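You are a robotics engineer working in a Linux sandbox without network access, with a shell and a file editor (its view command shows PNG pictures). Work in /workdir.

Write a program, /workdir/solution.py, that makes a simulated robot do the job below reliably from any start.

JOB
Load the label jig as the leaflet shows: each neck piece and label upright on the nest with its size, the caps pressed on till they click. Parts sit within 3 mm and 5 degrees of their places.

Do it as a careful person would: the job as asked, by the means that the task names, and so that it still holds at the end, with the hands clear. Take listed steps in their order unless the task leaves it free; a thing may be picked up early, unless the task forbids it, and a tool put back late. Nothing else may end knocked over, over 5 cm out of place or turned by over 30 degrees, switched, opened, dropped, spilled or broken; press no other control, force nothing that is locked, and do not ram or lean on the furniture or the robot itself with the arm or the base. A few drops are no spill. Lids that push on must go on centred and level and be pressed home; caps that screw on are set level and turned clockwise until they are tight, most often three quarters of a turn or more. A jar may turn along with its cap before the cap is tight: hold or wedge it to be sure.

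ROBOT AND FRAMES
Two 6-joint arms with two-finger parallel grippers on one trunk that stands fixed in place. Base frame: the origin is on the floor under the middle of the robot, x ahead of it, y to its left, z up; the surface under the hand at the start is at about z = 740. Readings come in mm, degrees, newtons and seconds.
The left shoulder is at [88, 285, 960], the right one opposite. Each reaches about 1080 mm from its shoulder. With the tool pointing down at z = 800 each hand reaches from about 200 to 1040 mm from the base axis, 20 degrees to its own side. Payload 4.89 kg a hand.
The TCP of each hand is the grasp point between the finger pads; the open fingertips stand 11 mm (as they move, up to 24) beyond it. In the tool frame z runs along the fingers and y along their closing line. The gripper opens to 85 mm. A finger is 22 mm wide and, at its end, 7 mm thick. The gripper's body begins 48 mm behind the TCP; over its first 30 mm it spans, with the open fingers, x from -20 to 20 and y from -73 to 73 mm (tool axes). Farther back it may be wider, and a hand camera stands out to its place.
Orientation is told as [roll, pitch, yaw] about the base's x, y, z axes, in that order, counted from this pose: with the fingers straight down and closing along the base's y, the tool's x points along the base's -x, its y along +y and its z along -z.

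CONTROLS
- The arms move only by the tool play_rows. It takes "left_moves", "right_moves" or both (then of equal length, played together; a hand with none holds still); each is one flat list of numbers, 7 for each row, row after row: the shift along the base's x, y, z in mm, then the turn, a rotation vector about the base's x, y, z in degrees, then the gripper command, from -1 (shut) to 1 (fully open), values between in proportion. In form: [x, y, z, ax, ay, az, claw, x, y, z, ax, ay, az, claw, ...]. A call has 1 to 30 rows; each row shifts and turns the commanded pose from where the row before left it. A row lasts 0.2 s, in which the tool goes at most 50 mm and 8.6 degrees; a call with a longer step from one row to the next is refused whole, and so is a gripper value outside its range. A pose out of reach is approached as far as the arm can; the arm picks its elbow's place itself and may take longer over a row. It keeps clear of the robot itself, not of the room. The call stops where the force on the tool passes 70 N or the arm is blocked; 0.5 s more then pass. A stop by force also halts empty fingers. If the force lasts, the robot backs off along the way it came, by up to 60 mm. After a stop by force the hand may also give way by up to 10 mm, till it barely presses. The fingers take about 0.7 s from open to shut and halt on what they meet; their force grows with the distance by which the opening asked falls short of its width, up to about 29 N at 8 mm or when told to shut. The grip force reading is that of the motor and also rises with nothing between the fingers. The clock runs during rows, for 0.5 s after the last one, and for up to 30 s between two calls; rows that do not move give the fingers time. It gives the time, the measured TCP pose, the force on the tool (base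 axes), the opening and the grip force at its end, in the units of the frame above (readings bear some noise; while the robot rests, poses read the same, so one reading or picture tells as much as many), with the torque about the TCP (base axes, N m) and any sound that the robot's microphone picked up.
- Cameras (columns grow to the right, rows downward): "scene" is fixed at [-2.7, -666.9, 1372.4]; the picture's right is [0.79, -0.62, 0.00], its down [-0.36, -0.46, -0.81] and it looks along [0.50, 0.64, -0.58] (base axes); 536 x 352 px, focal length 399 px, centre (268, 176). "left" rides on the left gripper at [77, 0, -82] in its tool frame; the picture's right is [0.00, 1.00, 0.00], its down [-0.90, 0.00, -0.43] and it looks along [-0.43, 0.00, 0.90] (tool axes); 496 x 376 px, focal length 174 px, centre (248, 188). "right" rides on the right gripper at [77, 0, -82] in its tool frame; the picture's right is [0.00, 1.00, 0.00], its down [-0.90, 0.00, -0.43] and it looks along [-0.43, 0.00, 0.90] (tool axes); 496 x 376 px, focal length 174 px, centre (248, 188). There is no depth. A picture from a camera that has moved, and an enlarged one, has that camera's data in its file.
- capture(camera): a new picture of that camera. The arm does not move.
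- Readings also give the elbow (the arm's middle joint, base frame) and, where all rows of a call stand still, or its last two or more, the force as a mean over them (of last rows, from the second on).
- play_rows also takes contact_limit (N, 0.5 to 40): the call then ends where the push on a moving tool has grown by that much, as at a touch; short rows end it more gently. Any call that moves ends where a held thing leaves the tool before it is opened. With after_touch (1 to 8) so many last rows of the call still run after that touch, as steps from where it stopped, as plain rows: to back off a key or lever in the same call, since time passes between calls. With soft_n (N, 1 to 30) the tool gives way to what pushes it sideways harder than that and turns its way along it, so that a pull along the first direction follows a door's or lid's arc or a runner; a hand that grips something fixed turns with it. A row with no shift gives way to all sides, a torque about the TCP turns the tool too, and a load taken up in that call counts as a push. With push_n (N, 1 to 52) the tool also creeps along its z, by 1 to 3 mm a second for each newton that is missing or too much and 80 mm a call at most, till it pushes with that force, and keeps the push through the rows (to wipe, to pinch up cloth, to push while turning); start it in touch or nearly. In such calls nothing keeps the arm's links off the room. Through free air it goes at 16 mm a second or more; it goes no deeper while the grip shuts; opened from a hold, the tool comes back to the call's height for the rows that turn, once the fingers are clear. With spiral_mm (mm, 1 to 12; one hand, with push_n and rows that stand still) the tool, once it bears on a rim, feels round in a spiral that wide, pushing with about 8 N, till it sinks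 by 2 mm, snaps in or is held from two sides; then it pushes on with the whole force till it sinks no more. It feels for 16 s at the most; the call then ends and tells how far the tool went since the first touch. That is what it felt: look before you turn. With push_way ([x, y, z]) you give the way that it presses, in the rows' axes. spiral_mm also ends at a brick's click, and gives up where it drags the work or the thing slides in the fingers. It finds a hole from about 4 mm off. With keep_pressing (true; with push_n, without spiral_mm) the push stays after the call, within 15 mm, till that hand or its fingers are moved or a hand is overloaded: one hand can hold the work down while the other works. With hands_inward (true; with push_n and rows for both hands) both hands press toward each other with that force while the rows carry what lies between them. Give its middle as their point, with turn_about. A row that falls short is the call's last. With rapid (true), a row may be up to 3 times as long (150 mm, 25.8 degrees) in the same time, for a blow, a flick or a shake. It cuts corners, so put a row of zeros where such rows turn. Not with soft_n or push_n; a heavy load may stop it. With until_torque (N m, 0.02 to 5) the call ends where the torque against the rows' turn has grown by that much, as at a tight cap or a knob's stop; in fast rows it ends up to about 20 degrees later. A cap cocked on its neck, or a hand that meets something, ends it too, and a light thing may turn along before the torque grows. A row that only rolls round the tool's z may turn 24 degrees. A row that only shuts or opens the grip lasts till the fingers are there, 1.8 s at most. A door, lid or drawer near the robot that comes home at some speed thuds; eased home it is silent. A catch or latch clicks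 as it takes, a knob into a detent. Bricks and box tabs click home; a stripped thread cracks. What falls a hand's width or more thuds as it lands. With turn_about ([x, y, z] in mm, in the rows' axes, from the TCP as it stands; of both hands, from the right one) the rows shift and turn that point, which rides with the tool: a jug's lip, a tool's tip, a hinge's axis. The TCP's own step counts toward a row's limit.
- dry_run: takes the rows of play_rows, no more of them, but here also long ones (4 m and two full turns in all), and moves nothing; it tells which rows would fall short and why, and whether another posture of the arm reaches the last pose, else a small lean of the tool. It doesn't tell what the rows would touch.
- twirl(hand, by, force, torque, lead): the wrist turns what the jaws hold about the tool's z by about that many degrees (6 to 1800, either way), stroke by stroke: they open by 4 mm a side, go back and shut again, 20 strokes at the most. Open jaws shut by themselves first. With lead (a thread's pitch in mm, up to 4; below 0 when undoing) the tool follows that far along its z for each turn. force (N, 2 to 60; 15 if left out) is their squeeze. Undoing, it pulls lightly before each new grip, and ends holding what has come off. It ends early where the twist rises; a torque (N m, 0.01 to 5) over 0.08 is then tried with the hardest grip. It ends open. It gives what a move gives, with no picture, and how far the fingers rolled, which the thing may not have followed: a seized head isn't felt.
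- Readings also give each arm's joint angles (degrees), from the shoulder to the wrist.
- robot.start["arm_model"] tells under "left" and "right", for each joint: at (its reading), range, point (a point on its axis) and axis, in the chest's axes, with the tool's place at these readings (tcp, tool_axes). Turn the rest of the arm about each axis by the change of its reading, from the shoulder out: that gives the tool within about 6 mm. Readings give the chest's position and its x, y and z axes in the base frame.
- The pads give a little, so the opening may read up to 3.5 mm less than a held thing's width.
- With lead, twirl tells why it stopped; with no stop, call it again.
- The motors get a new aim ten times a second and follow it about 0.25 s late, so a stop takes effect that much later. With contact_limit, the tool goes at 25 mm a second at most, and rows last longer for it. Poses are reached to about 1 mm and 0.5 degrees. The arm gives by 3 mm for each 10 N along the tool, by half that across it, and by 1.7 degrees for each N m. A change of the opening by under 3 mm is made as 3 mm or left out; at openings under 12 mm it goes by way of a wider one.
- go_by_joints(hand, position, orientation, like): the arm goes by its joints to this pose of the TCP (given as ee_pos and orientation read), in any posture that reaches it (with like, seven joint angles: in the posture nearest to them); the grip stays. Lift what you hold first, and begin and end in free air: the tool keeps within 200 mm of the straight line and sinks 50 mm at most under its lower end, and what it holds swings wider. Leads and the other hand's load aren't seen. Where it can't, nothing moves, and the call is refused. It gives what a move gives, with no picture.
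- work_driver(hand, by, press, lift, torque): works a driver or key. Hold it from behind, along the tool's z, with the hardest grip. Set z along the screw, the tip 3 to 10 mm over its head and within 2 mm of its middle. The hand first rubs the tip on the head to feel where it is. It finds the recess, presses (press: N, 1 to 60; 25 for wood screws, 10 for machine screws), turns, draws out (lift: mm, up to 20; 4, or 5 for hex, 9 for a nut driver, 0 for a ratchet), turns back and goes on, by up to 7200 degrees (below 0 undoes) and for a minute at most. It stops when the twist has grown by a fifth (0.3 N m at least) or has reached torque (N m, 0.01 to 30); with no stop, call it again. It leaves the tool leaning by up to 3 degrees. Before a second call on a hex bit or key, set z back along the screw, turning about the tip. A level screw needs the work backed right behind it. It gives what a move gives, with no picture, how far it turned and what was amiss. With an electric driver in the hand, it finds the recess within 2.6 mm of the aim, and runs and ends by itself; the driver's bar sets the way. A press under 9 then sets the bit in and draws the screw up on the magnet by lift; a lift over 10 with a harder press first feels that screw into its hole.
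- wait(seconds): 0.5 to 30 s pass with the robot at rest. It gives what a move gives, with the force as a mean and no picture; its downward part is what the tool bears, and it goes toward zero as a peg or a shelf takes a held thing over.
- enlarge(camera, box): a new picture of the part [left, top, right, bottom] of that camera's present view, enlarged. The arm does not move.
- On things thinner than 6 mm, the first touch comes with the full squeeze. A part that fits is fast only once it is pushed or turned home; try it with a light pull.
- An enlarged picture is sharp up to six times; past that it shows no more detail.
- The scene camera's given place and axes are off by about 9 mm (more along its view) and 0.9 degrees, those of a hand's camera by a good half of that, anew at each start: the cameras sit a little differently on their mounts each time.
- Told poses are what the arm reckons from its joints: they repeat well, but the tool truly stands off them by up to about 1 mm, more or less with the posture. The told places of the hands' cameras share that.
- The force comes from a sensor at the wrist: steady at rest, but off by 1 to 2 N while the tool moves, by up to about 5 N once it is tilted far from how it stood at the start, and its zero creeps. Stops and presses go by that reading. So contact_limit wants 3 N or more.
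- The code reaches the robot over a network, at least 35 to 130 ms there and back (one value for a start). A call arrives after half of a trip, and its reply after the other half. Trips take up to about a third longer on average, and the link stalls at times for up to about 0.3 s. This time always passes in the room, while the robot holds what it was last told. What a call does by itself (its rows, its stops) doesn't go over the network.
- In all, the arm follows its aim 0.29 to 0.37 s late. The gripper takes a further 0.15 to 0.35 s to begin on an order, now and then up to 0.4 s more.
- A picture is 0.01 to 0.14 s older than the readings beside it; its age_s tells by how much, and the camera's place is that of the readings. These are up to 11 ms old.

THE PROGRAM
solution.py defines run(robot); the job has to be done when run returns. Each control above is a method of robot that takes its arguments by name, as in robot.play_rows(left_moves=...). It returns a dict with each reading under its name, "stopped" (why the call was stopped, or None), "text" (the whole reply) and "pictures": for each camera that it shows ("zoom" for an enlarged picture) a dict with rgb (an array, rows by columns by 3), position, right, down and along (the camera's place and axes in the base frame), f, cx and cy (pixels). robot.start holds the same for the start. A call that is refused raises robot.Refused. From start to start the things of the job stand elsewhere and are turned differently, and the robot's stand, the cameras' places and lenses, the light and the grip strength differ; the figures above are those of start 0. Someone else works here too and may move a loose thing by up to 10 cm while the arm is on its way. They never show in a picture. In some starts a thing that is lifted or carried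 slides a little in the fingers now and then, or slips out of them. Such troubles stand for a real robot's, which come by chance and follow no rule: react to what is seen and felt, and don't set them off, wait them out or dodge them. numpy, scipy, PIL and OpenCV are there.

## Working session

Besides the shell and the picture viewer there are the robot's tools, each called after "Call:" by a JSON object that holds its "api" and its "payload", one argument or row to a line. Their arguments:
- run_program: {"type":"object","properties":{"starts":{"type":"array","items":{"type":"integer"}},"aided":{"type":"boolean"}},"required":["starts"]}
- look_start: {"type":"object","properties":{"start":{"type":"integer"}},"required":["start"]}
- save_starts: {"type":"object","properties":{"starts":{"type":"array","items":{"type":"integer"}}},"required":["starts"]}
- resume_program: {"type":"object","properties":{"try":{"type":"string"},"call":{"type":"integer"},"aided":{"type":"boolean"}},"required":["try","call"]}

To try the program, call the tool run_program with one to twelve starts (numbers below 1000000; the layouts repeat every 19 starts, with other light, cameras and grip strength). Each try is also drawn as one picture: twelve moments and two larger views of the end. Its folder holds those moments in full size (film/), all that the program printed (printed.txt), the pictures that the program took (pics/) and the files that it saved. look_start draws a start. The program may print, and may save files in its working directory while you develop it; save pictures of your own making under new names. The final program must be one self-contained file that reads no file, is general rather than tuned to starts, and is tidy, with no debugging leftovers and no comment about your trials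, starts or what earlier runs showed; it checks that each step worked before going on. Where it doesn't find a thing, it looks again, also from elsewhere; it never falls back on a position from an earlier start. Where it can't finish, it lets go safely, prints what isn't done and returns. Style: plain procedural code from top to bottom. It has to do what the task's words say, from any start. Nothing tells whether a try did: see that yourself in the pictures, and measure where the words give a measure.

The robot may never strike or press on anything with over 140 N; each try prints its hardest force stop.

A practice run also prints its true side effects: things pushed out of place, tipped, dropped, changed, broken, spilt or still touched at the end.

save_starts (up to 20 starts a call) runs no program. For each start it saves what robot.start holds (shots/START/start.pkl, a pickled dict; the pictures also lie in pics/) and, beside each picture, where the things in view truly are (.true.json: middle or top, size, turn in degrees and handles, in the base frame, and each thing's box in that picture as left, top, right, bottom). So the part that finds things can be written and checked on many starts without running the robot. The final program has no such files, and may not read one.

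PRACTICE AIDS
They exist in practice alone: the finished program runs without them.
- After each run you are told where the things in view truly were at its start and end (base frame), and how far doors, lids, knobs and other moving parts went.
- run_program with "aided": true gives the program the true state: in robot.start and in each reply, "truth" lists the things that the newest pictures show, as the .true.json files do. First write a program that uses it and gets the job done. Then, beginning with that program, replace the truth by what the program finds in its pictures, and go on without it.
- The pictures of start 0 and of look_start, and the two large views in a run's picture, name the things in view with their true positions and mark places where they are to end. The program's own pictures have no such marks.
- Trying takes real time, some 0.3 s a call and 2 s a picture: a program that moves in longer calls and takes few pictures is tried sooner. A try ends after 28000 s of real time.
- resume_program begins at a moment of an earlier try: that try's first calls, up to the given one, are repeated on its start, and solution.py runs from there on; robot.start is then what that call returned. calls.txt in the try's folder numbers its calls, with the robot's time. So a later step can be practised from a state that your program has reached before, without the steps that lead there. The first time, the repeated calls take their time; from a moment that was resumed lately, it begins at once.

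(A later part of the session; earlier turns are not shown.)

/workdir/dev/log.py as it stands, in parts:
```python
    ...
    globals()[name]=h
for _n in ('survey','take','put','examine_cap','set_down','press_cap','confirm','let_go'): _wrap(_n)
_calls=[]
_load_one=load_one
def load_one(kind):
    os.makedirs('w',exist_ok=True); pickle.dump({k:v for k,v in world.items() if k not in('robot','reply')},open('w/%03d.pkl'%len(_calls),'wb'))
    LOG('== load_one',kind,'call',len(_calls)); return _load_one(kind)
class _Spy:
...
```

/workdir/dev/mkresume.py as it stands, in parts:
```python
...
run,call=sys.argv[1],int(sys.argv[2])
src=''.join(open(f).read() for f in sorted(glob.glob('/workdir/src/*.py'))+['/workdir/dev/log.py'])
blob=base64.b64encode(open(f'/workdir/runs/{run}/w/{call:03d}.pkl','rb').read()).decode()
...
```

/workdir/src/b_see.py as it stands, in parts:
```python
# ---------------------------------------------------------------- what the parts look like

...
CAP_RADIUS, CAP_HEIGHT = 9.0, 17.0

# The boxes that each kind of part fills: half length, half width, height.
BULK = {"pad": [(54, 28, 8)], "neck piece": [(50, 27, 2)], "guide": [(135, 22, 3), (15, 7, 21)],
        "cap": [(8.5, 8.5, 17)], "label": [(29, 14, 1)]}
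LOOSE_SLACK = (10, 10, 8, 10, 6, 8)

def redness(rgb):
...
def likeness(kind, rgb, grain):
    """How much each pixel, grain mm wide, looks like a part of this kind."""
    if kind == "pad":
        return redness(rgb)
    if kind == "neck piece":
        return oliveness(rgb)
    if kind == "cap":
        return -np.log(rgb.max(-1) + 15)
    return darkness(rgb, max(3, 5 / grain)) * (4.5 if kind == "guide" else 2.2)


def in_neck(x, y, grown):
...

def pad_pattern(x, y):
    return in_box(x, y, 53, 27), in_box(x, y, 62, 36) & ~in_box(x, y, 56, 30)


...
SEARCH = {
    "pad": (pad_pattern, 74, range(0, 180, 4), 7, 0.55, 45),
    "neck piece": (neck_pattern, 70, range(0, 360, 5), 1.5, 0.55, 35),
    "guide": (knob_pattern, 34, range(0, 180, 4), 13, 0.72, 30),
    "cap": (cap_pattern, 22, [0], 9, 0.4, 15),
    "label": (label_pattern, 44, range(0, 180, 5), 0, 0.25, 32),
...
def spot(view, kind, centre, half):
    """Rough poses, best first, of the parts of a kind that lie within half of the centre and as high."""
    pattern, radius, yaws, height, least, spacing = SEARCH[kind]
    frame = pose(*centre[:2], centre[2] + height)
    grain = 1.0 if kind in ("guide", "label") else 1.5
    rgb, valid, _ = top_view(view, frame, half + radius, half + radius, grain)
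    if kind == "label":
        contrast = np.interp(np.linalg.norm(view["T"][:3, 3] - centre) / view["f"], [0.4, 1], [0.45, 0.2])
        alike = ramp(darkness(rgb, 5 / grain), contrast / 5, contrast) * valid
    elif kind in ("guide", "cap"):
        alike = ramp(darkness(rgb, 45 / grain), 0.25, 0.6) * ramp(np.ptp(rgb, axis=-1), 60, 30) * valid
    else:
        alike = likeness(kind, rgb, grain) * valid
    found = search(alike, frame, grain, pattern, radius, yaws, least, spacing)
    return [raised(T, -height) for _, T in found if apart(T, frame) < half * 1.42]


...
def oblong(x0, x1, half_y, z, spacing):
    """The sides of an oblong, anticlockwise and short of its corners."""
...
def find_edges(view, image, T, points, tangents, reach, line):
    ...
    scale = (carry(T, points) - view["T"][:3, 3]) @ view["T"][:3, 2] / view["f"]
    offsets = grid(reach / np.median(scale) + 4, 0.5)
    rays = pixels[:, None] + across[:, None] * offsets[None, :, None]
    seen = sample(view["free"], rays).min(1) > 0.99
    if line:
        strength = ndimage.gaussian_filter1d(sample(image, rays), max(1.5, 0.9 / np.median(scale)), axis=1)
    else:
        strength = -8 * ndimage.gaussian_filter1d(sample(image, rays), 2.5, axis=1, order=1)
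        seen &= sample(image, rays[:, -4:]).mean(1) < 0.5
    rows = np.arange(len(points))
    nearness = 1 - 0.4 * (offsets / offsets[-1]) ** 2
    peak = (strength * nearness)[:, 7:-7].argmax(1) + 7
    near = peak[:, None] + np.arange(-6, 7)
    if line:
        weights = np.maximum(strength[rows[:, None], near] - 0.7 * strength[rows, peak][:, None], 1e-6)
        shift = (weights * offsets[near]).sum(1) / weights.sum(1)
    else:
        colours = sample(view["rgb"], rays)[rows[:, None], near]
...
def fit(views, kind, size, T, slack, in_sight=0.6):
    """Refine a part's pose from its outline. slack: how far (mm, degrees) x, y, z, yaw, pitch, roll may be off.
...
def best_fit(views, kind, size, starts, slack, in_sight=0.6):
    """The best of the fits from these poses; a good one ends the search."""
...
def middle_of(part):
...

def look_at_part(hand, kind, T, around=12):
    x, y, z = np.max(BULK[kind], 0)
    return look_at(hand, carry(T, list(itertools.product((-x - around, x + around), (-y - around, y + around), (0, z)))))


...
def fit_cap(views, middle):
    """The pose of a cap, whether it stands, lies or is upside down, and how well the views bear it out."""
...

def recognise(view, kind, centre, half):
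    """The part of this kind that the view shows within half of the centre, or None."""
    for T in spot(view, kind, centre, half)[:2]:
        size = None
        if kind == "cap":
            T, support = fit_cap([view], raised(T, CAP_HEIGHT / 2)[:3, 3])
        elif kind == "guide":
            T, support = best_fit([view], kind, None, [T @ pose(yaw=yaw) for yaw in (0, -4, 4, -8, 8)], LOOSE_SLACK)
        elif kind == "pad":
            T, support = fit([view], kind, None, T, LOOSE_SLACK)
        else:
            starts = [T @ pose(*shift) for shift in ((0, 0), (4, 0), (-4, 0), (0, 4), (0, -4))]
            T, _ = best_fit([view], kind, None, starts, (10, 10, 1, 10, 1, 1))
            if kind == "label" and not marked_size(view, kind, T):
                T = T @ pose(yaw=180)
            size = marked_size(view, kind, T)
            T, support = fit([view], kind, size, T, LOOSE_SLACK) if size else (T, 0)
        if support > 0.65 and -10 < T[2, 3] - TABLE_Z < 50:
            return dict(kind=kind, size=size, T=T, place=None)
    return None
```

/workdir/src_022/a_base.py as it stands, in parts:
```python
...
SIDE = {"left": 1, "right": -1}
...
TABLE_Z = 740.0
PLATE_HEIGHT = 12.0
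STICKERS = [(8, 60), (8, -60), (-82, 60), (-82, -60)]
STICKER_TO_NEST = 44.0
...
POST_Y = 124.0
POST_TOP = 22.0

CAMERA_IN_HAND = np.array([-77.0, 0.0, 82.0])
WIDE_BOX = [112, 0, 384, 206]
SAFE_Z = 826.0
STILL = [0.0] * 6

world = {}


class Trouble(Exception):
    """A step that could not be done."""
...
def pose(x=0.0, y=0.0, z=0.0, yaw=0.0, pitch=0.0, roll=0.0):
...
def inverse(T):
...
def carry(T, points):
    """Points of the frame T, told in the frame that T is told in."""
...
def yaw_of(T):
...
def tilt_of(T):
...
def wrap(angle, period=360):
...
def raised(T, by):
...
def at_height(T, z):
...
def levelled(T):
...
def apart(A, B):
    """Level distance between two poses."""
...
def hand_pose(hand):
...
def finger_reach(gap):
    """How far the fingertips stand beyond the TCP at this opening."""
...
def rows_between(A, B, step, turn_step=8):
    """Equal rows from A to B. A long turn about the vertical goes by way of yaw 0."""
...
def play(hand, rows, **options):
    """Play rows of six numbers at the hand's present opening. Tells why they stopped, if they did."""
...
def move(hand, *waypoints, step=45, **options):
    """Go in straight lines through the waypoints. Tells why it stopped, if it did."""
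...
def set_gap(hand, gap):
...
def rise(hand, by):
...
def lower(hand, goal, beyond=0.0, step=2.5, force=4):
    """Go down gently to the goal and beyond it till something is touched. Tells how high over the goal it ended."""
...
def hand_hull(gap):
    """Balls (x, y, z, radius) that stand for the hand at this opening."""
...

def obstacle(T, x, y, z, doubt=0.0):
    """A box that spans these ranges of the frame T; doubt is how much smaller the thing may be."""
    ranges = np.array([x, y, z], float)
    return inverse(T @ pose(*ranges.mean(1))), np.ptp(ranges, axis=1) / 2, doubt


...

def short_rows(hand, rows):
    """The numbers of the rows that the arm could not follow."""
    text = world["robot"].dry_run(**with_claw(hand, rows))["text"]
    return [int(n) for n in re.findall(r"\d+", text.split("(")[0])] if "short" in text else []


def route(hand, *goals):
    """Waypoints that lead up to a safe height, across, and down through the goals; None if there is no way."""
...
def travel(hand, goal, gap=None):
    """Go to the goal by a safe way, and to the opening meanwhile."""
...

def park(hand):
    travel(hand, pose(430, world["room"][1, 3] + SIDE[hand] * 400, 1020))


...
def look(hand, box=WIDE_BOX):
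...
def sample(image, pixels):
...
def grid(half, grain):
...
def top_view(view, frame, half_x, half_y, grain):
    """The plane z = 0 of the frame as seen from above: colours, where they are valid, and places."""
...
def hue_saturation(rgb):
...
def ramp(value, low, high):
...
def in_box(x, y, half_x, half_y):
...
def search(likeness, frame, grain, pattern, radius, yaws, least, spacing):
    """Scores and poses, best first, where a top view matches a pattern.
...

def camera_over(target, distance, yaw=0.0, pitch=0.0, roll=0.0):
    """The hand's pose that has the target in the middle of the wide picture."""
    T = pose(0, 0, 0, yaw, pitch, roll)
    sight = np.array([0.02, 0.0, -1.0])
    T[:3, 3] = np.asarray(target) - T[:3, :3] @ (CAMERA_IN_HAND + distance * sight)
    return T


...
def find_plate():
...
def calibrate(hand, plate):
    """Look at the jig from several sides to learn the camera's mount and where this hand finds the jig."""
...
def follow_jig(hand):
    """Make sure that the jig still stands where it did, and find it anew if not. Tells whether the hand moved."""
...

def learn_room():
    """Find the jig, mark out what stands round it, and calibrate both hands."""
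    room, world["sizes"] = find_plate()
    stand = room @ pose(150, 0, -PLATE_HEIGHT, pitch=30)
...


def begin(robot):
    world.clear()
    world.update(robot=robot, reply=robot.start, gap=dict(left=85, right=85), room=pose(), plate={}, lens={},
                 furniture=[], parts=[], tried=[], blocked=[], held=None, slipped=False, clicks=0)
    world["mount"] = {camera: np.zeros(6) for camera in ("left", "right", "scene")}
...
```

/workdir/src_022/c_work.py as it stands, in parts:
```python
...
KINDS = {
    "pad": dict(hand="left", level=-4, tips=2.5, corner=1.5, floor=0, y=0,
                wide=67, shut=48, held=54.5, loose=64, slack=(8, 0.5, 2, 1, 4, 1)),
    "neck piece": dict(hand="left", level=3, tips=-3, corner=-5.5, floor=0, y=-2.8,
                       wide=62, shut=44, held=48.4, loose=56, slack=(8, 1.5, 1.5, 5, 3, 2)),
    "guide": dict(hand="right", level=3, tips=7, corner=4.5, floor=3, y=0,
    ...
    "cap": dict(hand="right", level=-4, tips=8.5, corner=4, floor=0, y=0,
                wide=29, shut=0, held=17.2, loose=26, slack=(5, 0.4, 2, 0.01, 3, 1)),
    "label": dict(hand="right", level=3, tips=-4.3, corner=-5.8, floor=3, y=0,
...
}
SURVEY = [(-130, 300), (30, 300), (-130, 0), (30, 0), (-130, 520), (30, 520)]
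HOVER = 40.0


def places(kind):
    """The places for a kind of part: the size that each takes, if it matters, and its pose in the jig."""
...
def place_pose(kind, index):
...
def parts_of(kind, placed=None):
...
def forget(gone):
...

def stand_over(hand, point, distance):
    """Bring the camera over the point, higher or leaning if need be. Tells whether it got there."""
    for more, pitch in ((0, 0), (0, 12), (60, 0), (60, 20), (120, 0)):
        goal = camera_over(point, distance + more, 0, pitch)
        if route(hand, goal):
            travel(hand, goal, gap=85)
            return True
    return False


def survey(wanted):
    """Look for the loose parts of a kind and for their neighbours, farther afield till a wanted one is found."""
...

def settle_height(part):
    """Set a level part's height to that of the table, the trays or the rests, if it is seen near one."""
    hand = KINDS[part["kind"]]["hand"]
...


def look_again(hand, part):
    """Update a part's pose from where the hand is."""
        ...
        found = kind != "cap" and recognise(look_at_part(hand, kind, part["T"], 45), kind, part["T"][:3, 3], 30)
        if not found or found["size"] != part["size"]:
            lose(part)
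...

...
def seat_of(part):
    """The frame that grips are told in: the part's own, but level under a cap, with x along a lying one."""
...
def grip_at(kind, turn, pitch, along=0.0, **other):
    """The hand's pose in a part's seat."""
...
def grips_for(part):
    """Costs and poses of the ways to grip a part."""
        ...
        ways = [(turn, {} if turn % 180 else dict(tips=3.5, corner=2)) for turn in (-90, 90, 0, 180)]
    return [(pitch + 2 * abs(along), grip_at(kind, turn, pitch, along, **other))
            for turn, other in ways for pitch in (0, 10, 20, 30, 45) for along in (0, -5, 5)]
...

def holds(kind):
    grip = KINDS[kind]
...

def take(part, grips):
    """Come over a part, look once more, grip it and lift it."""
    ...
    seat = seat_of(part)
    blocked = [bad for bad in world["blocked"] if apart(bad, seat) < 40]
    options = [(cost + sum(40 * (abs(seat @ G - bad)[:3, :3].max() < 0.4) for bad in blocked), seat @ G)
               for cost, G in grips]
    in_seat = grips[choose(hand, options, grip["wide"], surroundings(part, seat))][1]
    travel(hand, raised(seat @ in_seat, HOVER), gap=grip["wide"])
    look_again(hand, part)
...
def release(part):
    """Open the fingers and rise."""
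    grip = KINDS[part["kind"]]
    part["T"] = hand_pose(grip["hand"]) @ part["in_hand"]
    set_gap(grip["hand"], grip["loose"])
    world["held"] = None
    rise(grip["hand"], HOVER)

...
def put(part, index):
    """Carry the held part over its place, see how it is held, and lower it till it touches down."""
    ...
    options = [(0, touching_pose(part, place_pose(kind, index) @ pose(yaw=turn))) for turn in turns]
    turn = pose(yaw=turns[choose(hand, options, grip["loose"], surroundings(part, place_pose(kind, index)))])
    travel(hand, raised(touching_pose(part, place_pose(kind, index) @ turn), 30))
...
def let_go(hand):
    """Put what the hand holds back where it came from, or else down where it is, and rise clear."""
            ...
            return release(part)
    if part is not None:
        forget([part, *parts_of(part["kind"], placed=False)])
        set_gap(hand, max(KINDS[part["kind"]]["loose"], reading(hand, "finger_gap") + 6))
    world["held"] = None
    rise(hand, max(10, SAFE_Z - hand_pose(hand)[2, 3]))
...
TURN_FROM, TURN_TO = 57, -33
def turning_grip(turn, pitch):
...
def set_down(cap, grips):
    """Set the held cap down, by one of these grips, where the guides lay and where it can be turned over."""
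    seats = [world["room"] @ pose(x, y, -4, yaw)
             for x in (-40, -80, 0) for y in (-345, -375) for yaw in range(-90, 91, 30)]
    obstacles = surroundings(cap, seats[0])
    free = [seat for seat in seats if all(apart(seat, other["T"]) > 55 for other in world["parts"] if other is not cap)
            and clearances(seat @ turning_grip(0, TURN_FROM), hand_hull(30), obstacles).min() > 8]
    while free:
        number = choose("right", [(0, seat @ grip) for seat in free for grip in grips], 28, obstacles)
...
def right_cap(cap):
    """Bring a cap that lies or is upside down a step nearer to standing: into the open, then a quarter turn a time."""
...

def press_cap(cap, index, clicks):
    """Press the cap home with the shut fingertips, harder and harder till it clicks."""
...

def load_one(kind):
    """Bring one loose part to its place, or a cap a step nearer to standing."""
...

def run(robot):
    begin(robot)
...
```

```bash
cd /workdir
python3 - <<'E'
import re
def sub(s,a,b,n=1):
    assert s.count(a)>=1,a
    return s.replace(a,b) if n==0 else s.replace(a,b,n)
def cut(s,a,b,new):
    i=s.index(a); j=s.index(b,i); return s[:i]+new+s[j:]
p='src/a_base.py'; s=open(p).read()
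s=sub(s,'''POST_TOP = 22.0
''','''POST_TOP = 22.0
NEST_WALLS = [(0, 56.1, 20, 1.5), (30.1, 40, 1.5, 8), (-30.1, 40, 1.5, 8)]

# The trays, each in its own frame on its top: half sizes, and the middles and half sizes of their rests.
TRAY_HALF = (165, 137)
TRAY_BESIDE_JIG = (-35, 295, -4)
RESTS = {"left": [(x, y, 14.5, 35) for x in (39.5, 122.5) for y in (-68, 68)],
         "right": [(x, 98, 7, 20) for x in (-95, -25, 45, 115)]
         + [(x, y, 5, 15) for x in (-105, 105) for y in (-30, -105)]}
''')
s=cut(s,'def obstacle(','def short_rows','''def solid(T, x, y, z, doubt=0.5):
    """A box that spans these ranges of the frame T; doubt is how much smaller the thing may be."""
    ranges = np.array([x, y, z], float)
    middle, half = T @ pose(*ranges.mean(1)), np.ptp(ranges, axis=1) / 2
    return dict(into=inverse(middle), half=half, top=middle[2, 3] + abs(middle[2, :3]) @ half, doubt=doubt)


def block(T, x, y, half_x, half_y, height, doubt=0.5):
    """A box that stands on the plane z = 0 of the frame T."""
    return solid(T, (x - half_x, x + half_x), (y - half_y, y + half_y), (0, height), doubt)


def clearances(G, hull, solids):
    """How far the hand at G stays from each solid."""
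    into = np.array([box["into"] for box in solids]).reshape(-1, 4, 4) @ G
    halves = np.array([box["half"] for box in solids]).reshape(-1, 3, 1)
    outside = abs(into[:, :3, :3] @ hull[:, :3].T + into[:, :3, 3:]) - halves
    return (np.linalg.norm(np.maximum(outside, 0), axis=1) + np.minimum(outside.max(1), 0) - hull[:, 3]).min(1)


def fits(G, hull, solids):
    return all(clearances(G, hull, solids) > [-box["doubt"] for box in solids])


def ground(points, solids):
    """How high the solids reach under each point."""
    heights = np.zeros(np.shape(points)[:-1])
    for box in solids:
        local = carry(box["into"], points)
        heights = np.maximum(heights, box["top"] * in_box(local[..., 0], local[..., 1], *box["half"][:2]))
    return heights


''')
s=cut(s,'def learn_room','def begin','''def mark_room(room):
    """Mark out the leaflet's stand, the cloth and the bin; room is where the jig belongs between the trays."""
    stand = room @ pose(150, 0, -PLATE_HEIGHT, pitch=30)
    world.update(room=room, furniture=[solid(stand, (0, 100), (-330, 330), (0, 70), 32),
                                       solid(stand, (0, 100), (-330, 330), (70, 290), 12),
                                       solid(room, (-5, 150), (-700, -420), (-12, 65), 12),
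                                       solid(room, (155, 450), (-700, -395), (-12, 130), 12)])


def learn_jig():
    """Find the jig and calibrate both hands on it."""
    for _ in range(3):
        plate, world["sizes"] = find_plate()
        if not world["furniture"]:
            mark_room(plate)
        try:
            for hand, other in (("right", "left"), ("left", "right")):
                park(other)
                calibrate(hand, plate)
            if apart(*world["plate"].values()) < 5:
                return
        except Trouble as trouble:
            print(f"Trying again: {trouble}.")
    raise Trouble("the jig could not be measured")


''')
s=sub(s,'plate={}, lens={},','plate={}, tray={}, lens={},')
s=sub(s,'''                 furniture=[], parts=[], tried=[], blocked=[], held=None, slipped=False, clicks=0)''','''                 furniture=[], parts=[], tried=[], blocked=[], held=None, slipped=False, lost_at=None,
                 clicks=0, clicked=set())''')
s=sub(s,'''def camera_over(target''','''def stand_over(hand, point, distance):
    """Bring the camera over the point, higher or leaning if need be. Tells whether it got there."""
    for more, pitch in ((0, 0), (0, 12), (60, 0), (60, 20), (120, 0)):
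        goal = camera_over(point, distance + more, 0, pitch)
        if route(hand, goal):
            travel(hand, goal, gap=85)
            return True
    return False


def camera_over(target''')
i=s.index('def stand_over'); j=s.index('def camera_over'); k=s.index('# ------',j)
s=s[:i]+s[j:k]+s[i:j]+s[k:]
open(p,'w').write(s)

p='src/b_see.py'; s=open(p).read()
s=sub(s,'''    if kind == "pad":
        return redness(rgb)
''','''    if kind == "tray":
        return ramp(hue_saturation(rgb)[1], 0.15, 0.35)
    if kind == "pad":
        return redness(rgb)
''')
s=sub(s,'''        seen &= sample(image, rays[:, -4:]).mean(1) < 0.5
''','''        seen &= sample(image, rays[:, -4:]).mean(1) < 0.5
''')
s=sub(s,'''    if kind == "label":
        return oblong(2.1''','''    if kind == "tray":
        return oblong(-TRAY_HALF[0], *TRAY_HALF, 0, 5)
    if kind == "label":
        return oblong(2.1''')
s=sub(s,'''def pad_pattern''','''def tray_pattern(x, y):
    inside = in_box(x, y, *TRAY_HALF)
    return inside & ~in_box(x, y, *np.subtract(TRAY_HALF, 16)), in_box(x, y, *np.add(TRAY_HALF, 16)) & ~inside


def pad_pattern''')
s=cut(s,'def recognise','\0' if 0 else '    for T in spot(view, kind, centre, half)[:2]:','''def recognise(view, kind, centre, half):
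    """The part of this kind that the view shows best within half of the centre, or None."""
    found = []
''')
s=s[:s.index('        if support > 0.65 and -10')]+'''        if support > 0.35 and -15 < T[2, 3] - TABLE_Z < 60:
            found.append(dict(kind=kind, size=size, T=T, support=support, place=None))
        if support > 0.8:
            break
    return max(found, key=lambda part: part["support"], default=None)


def locate_tray(hand):
    """Measure where the tray on this hand's side stands."""
    x, y, z = TRAY_BESIDE_JIG
    tray = world["tray"].get(hand, world["plate"][hand] @ pose(x, SIDE[hand] * y, z))
    for distance in (340, 380, 440):
        if stand_over(hand, tray[:3, 3], distance):
            view = look(hand)
            rgb, valid, _ = top_view(view, tray, 330, 330, 3)
            alike = np.where(valid, likeness("tray", rgb, 3), 0.5)
            found = search(alike, tray, 3, tray_pattern, 240, range(-30, 31, 2), 0.25, 200)
            tray = found[0][1] if found else tray
            measured, support = fit([view], "tray", None, tray, (10, 10, 0.01, 3, 0.01, 0.01))
            if support > 0.5:
                world["tray"][hand] = measured
                return
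    raise Trouble(f"the {hand} tray was not found")


def learn_room():
    learn_jig()
    for hand in SIDE:
        locate_tray(hand)
        if hand == "left":
            park("left")
    x, y, z = TRAY_BESIDE_JIG
    mark_room(world["tray"]["right"] @ pose(-x, y, -z))
    park("right")
'''
s=s.replace('''        if hand == "left":
            park("left")
''','''        park(hand)
''').replace('''-z))
    park("right")
''','''-z))
''')
open(p,'w').write(s)

p='src/c_work.py'; s=open(p).read()
s=sub(s,'wide=62, shut=44, held=48.4','wide=62, shut=43.5, held=48.4')
s=sub(s,'wide=29, shut=0, held=17.2','wide=27, shut=0, held=17.2')
s=sub(s,'SURVEY = [(-130, 300), (30, 300), (-130, 0), (30, 0), (-130, 520), (30, 520)]','SURVEY = [(-130, 300), (30, 300), (-130, 0), (30, 0), (-260, 250), (-130, 520), (30, 520), (-130, -250), (30, -250)]')
s=cut(s,'def stand_over','def look_again','''def fixtures(hand):
    """The table, the trays with their rests, and the bare jig."""
    plate = world["plate"][hand]
    found = [solid(world["room"], (-245, 450), (-800, 800), (-40, -PLATE_HEIGHT)),
             solid(plate, (-95, 95), (-140, 140), (-PLATE_HEIGHT, 0))]
    for side, tray in world["tray"].items():
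        found += [block(raised(tray, -8), 0, 0, *TRAY_HALF, 8), *(block(tray, *rest, 7) for rest in RESTS[side])]
    for (x, y), (wall_x, wall_y, *half), end in itertools.product(STICKERS, NEST_WALLS, (-1, 1)):
        found.append(block(plate, x + STICKER_TO_NEST + wall_x, y + end * wall_y, *half, 5))
    return found + [block(plate, *post[:2, 3], 4, 4, POST_TOP) for _, post in places("cap")]


def surroundings(part):
    """All that stands or lies round a part."""
    others = [block(levelled(other["T"]) if other["place"] is not None else other["T"], *box, 2)
              for other in world["parts"] if other is not part for box in BULK[other["kind"]]]
    return world["furniture"] + fixtures(KINDS[part["kind"]]["hand"]) + others


def footprint(kind, grown=0.0):
    """Points all over a part's underside, in its seat."""
    x, y = np.meshgrid(grid(140, 2), grid(40, 2))
    inside = in_neck(x, y, grown) if kind == "neck piece" else in_box(x, y, *(extent(kind)[:2] + grown))
    return np.stack([x, y, 0 * x], -1)[inside]


def settle_height(part, within):
    """Set a level part's height to that of what is under it, if it is seen so near."""
    seat = seat_of(part)
    misses = ground(carry(seat, footprint(part["kind"])), surroundings(part)) - seat[2, 3]
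    if abs(misses).min() < within and tilt_of(seat) < 4:
        part["T"] = raised(part["T"], misses[abs(misses).argmin()])


def is_new(kind, T):
    """Whether a part seen there is one more, and within the bounds of the work."""
    x, y, _ = carry(inverse(world["room"]), T[:3, 3])
    known = parts_of(kind) + (parts_of("guide") if kind == "cap" else [])
    return (-255 < x < 180 and (y > -440 or x < -20) and len(parts_of(kind)) < len(places(kind))
            and all(apart(T, part["T"]) > SEARCH[kind][5] for part in known))


def survey(wanted):
    """Look for the loose parts of a kind and for their neighbours, farther afield till all are found."""
    hand = KINDS[wanted]["hand"]
    kinds = [wanted] + {"pad": ["neck piece"], "cap": ["label"]}.get(wanted, [])
    forget([part for kind in kinds for part in parts_of(kind, placed=False)])
    spots = [carry(world["room"], [x, SIDE[hand] * y, 0]) for x, y in SURVEY]
    if world["lost_at"] is not None:
        spots.insert(0, np.array([*world["lost_at"][:2], spots[0][2]]))
    doubtful = []
    for number, centre in enumerate(spots):
        missing = [kind for kind in kinds if len(parts_of(kind)) < len(places(kind))]
        if not missing or wanted not in missing and number > 1 or number > 4 and parts_of(wanted, placed=False):
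            break
        if stand_over(hand, centre, 340):
            view = look(hand)
            for kind in missing:
                for T in spot(view, kind, centre + [0, 0, KINDS[kind]["level"]], 200)[:10]:
                    part = is_new(kind, T) and recognise(look_at_part(hand, kind, T), kind, T[:3, 3], 12)
                    if part and is_new(kind, part["T"]):
                        settle_height(part, 5)
                        (world["parts"] if part["support"] > 0.7 else doubtful).append(part)
        if number >= 3:
            doubtful = admit_doubtful(wanted, doubtful)
    world["lost_at"] = None
    if not parts_of(wanted, placed=False):
        raise Trouble(f"no loose {wanted} was found")


def admit_doubtful(kind, doubtful):
    """Look closer at the likeliest of the doubtful finds, and take up those that prove to be parts."""
    for part in sorted((part for part in doubtful if part["kind"] == kind), key=lambda part: -part["support"])[:4]:
        if is_new(kind, part["T"]) and all(apart(part["T"], T) > 15 for T in world["false"]):
            if examine(part):
                world["parts"].append(part)
            else:
                world["false"].append(part["T"])
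    return []


def lose(part, how="is not where it was"):
    """Give a part up for lost, so that all loose ones of its kind are looked for anew."""
    world["lost_at"] = (hand_pose(KINDS[part["kind"]]["hand"]) if part is world["held"] else part["T"])[:3, 3]
    forget([part, *parts_of(part["kind"], placed=False)])
    raise Trouble(f"a {part['kind']} {how}")


def examine(part):
    """Look at a part from three sides to tell just how it lies. Tells whether it is there."""
    kind, hand = part["kind"], KINDS[part["kind"]]["hand"]
    middle, views = middle_of(part), []
    for aside in ((0, -95, 0), (0, 95, 0), (-70, 0, 0)):
        if stand_over(hand, middle + aside, 185):
            views.append(look_at_part(hand, kind, seat_of(part), 22))
    if len(views) < 2:
        return False
    best = part["T"], 0
    for height in (0, 8, -8):
        if kind == "cap":
            found = spot(views[-1], kind, middle + [0, 0, height - CAP_HEIGHT / 2], 18)
            fitted = fit_cap(views, raised(found[0], CAP_HEIGHT / 2)[:3, 3]) if found else best
        else:
            leans = [pose(), *(pose(0, 0, 0, 0, *lean) for lean in ((12, 0), (-12, 0), (0, 15), (0, -15)))]
            starts = [raised(part["T"], height), *(raised(levelled(part["T"]), height) @ lean for lean in leans)]
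            fitted = best_fit(views, kind, part["size"], starts, (10, 10, 10, 10, 20, 20))
        best = max(best, fitted, key=lambda result: result[1])
        if best[1] > 0.75:
            break
    if best[1] > 0.55:
        part["T"] = best[0]
        settle_height(part, 1.2)
    return best[1] > 0.55


''')
s=sub(s,'''        if not found or found["size"] != part["size"]:''','''        if not found or found["support"] < 0.6 or found["size"] != part["size"]:''')
s=cut(s,'    return [(pitch + 2 * abs(along)','def holds','''    return [(pitch / 2 + abs(along), grip_at(kind, turn, pitch, along, **other))
            for turn, other in ways for pitch in (0, 10, 20, 30, 45) for along in (0, -4, 4, -8, 8)]


def choose(hand, options, gap, solids):
    """The number of the cheapest (cost, pose) option that keeps clear and that the arm can come down to."""
    hull, ranked = hand_hull(gap), []
    for number, (cost, G) in enumerate(options):
        lowest = carry(G, hull[:, :3])[:, 2].min()
        near = [box for box in solids if box["top"] > lowest + 0.5]
        if abs(yaw_of(G)) < 160 and fits(G, hull, near):
            crowding = (np.maximum(7 - clearances(G, hull, near), 0) ** 2).sum()
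            turning = abs(yaw_of(G)) / 20 + abs(yaw_of(G) - yaw_of(hand_pose(hand))) / 60
            ranked.append((cost + crowding / 2 + turning, number))
    for _, number in sorted(ranked):
        if route(hand, raised(options[number][1], HOVER), options[number][1]):
            return number
    raise Trouble(f"the {hand} hand finds no way to {np.round(options[0][1][:3, 3])}")


''')
s=sub(s,'''    blocked = [bad for bad in world["blocked"] if apart(bad, seat) < 40]
    options = [(cost + sum(40 * (abs(seat @ G - bad)[:3, :3].max() < 0.4) for bad in blocked), seat @ G)
               for cost, G in grips]
    in_seat = grips[choose(hand, options, grip["wide"], surroundings(part, seat))][1]
''','''    options = [(cost + sum(60 * same_grip(seat @ G, bad) for bad in world["blocked"]), seat @ G) for cost, G in grips]
    in_seat = grips[choose(hand, options, grip["wide"], surroundings(part))][1]
''')
s=sub(s,'''def take(part''','''def same_grip(A, B):
    """Whether the fingertips stand about alike in two poses of the hand, whichever way round."""
    tips = carry(inverse(A) @ B, list(itertools.product((-11, 11), (-15, 15), [-23])))
    return bool(np.linalg.norm(abs(tips) - [11, 15, 23], axis=1).max() < 6.5)


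def take(part''')
s=sub(s,'''    settle_height(part)
    goal''','''    settle_height(part, 2.5)
    goal''')
s=sub(s,'''    set_gap(grip["hand"], grip["loose"])
    world["held"] = None
    rise''','''    if part["kind"] in THIN:
        set_gap(grip["hand"], grip["held"] + 3.1)
    set_gap(grip["hand"], grip["loose"])
    world["held"] = None
    rise''')
s=sub(s,'''    """Open the fingers and rise."""''','''    """Open the fingers, at first by a little for a thin part, which clings to them, and rise."""''')
s=sub(s,'HOVER = 40.0\n','THIN = ("neck piece", "label")\nHOVER = 40.0\n')
s=sub(s,'surroundings(part, place_pose(kind, index))','surroundings(part)')
s=sub(s,'''    if part is not None:
        forget([part, *parts_of(part["kind"], placed=False)])
''','''    if part is not None:
        world["lost_at"] = hand_pose(hand)[:3, 3]
        forget([part, *parts_of(part["kind"], placed=False)])
''')
s=sub(s,'''    seats = [world["room"] @ pose(x, y, -4, yaw)
             for x in (-40, -80, 0) for y in (-345, -375) for yaw in range(-90, 91, 30)]
    obstacles = surroundings(cap, seats[0])
    free = [seat for seat in seats if all(apart(seat, other["T"]) > 55 for other in world["parts"] if other is not cap)
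            and clearances(seat @ turning_grip(0, TURN_FROM), hand_hull(30), obstacles).min() > 8]
''','''    seats = [world["tray"]["right"] @ pose(x, y, 0, yaw)
             for x in (-5, -45, 35) for y in (-50, -80) for yaw in range(-90, 91, 30)]
    obstacles = [box for box in surroundings(cap) if box["top"] > seats[0][2, 3] + 3]
    free = [seat for seat in seats if all(apart(seat, other["T"]) > 55 for other in world["parts"] if other is not cap)
            and clearances(seat @ turning_grip(0, TURN_FROM), hand_hull(30), obstacles).min() > 8]
''')
s=cut(s,'def press_cap','def run(','''def press_cap(index, clicks):
    """Press the cap home with the shut fingertips, harder and harder till it clicks."""
    top = raised(place_pose("cap", index), CAP_HEIGHT + finger_reach(0))
    if world["clicks"] == clicks and index not in world["clicked"]:
        travel("right", raised(top, 15), gap=0)
        set_gap("right", 0)
        if abs(lower("right", top, beyond=2) - 1.5) > 3.5:
            raise Trouble("the cap does not stand on its post")
        for force in (15, 28, 40, 51):
            if world["clicks"] == clicks:
                play("right", [STILL] * 6, push_n=force)
        move("right", raised(top, HOVER), step=20)
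        if world["clicks"] == clicks:
            print("A cap was pressed as hard as can be, but no click was heard.")
    world["clicked"].add(index)


# ---------------------------------------------------------------- thin parts that lie flat

def drag(piece, goal):
    """Press two fingertips lightly on a neck piece and slide it to the goal."""
    hand, seat = KINDS[piece["kind"]]["hand"], levelled(piece["T"])
    presses = [pose(0, -5, 1.5, turn) @ pose(z=finger_reach(50)) for turn in (-90, 90)]
    press = presses[choose(hand, [(0, seat @ G) for G in presses], 50, world["furniture"])]
    travel(hand, raised(seat @ press, 15), gap=50)
    if abs(lower(hand, seat @ press, beyond=3)) > 2.5:
        raise Trouble("the neck piece was not felt where it was seen")
    move(hand, raised(hand_pose(hand), -1.5), step=2)
    shift = at_height(levelled(goal), seat[2, 3]) @ inverse(seat)
    play(hand, rows_between(hand_pose(hand), shift @ hand_pose(hand), 4, 3) + [STILL], contact_limit=10)
    piece["T"] = shift @ piece["T"]
    rise(hand, HOVER)


# ---------------------------------------------------------------- the job

def off_place(part, index):
    """How far a part is from a place: level distance, height and turn."""
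    kind = part["kind"]
    error = inverse(place_pose(kind, index)) @ part["T"]
    turn = 0 if kind == "cap" else wrap(yaw_of(error), 180 if kind in ("pad", "guide") else 360)
    return np.array([np.hypot(*error[:2, 3]), abs(error[2, 3]), max(abs(turn), tilt_of(error))])


def sits(part, index):
    limits = {"neck piece": (1.8, 1.2, 3), "label": (3, 1.5, 5)}.get(part["kind"], (2.5, 2.5, 3.5))
    return all(off_place(part, index) < limits)


def confirm(part, index):
    """Look whether the part sits at its place, and note that it does."""
    kind = part["kind"]
    hand, place = KINDS[kind]["hand"], place_pose(kind, index)
    part["place"] = None
    slack = (3, 3, 1, 0.01, 1, 1) if kind == "cap" else (6, 6, 1, 6, 1.5, 1.5)
    part["T"], support = fit([look_at_part(hand, kind, place)], kind, part["size"], place, slack)
    if support < 0.5:
        lose(part)
    if not sits(part, index):
        raise Trouble(f"the {kind} does not sit true")
    part["place"] = index
    settle_height(part, 2.5)


def next_part(kind):
    """The loose part to load next: one that lies on the jig or on another first, else the nearest."""
    plate = world["plate"][KINDS[kind]["hand"]]

    def rank(part):
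        on_jig = in_box(*carry(inverse(plate), part["T"][:3, 3])[:2], 110, 170)
        tries = sum(apart(part["T"], T) < 20 for T in world["tried"])
        high = part["T"][2, 3] > plate[2, 3] + KINDS[kind]["level"] + 3 and kind != "cap"
        return not part.get("on_bench"), tries // 2, not on_jig, not high, apart(part["T"], plate)
    part = min(parts_of(kind, placed=False), key=rank)
    world["tried"].append(part["T"])
    return part


def next_place(part):
    """The empty place for a part: the one that it is at, else the farthest."""
    kind = part["kind"]
    filled = [other["place"] for other in parts_of(kind, placed=True)]
    distances = {index: apart(place_pose(kind, index), part["T"]) for index, (size, _) in enumerate(places(kind))
                 if index not in filled and size == part["size"]}
    if not distances:
        lose(part)
    return max(distances, key=lambda index: (distances[index] < 25, distances[index]))


def load_one(kind, wary):
    """Bring one loose part to its place, or a step nearer to it."""
    if not parts_of(kind, placed=False):
        survey(kind)
    part = next_part(kind)
    if (wary or kind == "cap") and not examine(part):
        lose(part)
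    index, clicks = next_place(part), world["clicks"]
    if kind == "cap" and tilt_of(part["T"]) > 45:
        return right_cap(part)
    if kind == "neck piece" and all(off_place(part, index) < (25, 1.2, 30)) and not sits(part, index):
        drag(part, place_pose(kind, index))
    elif not sits(part, index):
        take(part, grips_for(part))
        put(part, index)
    elif kind != "cap":
        part["place"] = index
        return
    if kind == "cap":
        press_cap(index, clicks)
    confirm(part, index)


def load_all(kind):
    """Load all parts of a kind, trying again after each trouble."""
    hand, troubles, checked = KINDS[kind]["hand"], [], False
    for _ in range(40):
        try:
            if len(parts_of(kind, placed=True)) < len(places(kind)):
                load_one(kind, wary=bool(troubles))
            elif checked:
                return
            else:
                checked = True
                follow_jig(hand) if stand_over(hand, world["plate"][hand][:3, 3], 230) else None
                for part in parts_of(kind, placed=True):
                    confirm(part, part["place"])
        except Trouble as trouble:
            print(f"Trying again: {trouble}.")
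            let_go(hand)
            troubles.append(str(trouble))
            if len(troubles) > 12 or troubles.count(f"no loose {kind} was found") > 1:
                break
    raise Trouble(f"not every {kind} could be loaded")


''')
s=s.replace("                follow_jig(hand) if stand_over(hand, world[\"plate\"][hand][:3, 3], 230) else None\n","                stand_over(hand, world[\"plate\"][hand][:3, 3], 230)\n                follow_jig(hand)\n")
open(p,'w').write(s)

p='src/b_see.py'; s=open(p).read()
s=cut(s,'# The boxes that each kind','LOOSE_SLACK','''# The boxes that each kind of part fills: x and y of the middle, half length, half width, height.
BULK = {"pad": [(0, 0, 54, 28, 8)], "neck piece": [(0, 0, 50, 27, 1.5)], "cap": [(0, 0, 8.5, 8.5, 17)],
        "label": [(0, 0, 29, 14, 0.5)],
        "guide": [(0, 19.6, 135, 2.4, 3), (0, -19.6, 135, 2.4, 3), (0, 0, 28, 22, 3), (113.5, 0, 21.5, 22, 3),
                  (-113.5, 0, 21.5, 22, 3), (0, 0, 15, 7, 21)]}
''')
s=sub(s,'''def look_at_part(hand, kind, T, around=12):
    x, y, z = np.max(BULK[kind], 0)
''','''def extent(kind):
    return np.max(BULK[kind], 0)[2:]


def look_at_part(hand, kind, T, around=12):
    x, y, z = extent(kind)
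''')
s=s.replace('''        seen &= sample(image, rays[:, -4:]).mean(1) < 0.5
''','''        seen &= sample(image, rays[:, -4:]).mean(1) < 0.5
''')
open(p,'w').write(s)
p='src/a_base.py'; s=open(p).read()
s=sub(s,'clicks=0, clicked=set())','false=[], clicks=0, clicked=set())')
open(p,'w').write(s)
p='dev/log.py'; s=open(p).read()
s=s.replace("'examine_cap'","'examine','drag','locate_tray'").replace("def load_one(kind):","def load_one(kind,wary):").replace("return _load_one(kind)","return _load_one(kind,wary)")
open(p,'w').write(s)
E
grep -n "obstacle(" src/*.py; grep -n "seen &=" src/b_see.py; ./build.sh dev/log.py && python3 -m pyflakes solution.py 2>/dev/null | head
```

```text
170:        seen &= sample(image, rays[:, -4:]).mean(1) < 0.5
```

```bash
cd /workdir && cat build.sh && wc -l src/*.py dev/*.py
```

```text
#!/bin/bash
cd /workdir; cat src/*.py "$@" > solution.py; python3 -m py_compile solution.py
   566 src/a_base.py
   325 src/b_see.py
   557 src/c_work.py
    47 dev/cal0.py
    46 dev/d1.py
    21 dev/d2.py
    34 dev/d3.py
    21 dev/e1.py
    30 dev/geo.py
    41 dev/lib0.py
    38 dev/lib1.py
    71 dev/log.py
    16 dev/mkresume.py
    27 dev/off.py
     7 dev/reach.py
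    17 dev/sum.py
    22 dev/t1.py
    13 dev/t10.py
     7 dev/t11.py
    16 dev/t2.py
    17 dev/t3.py
    16 dev/t4.py
    12 dev/t5.py
    10 dev/t6.py
    14 dev/t7.py
    26 dev/t8.py
    21 dev/t9.py
    10 dev/v.py
    12 dev/vv.py
    27 dev/x1.py
    14 dev/x2.py
    21 dev/x3.py
     6 dev/xlib.py
  2128 total
```

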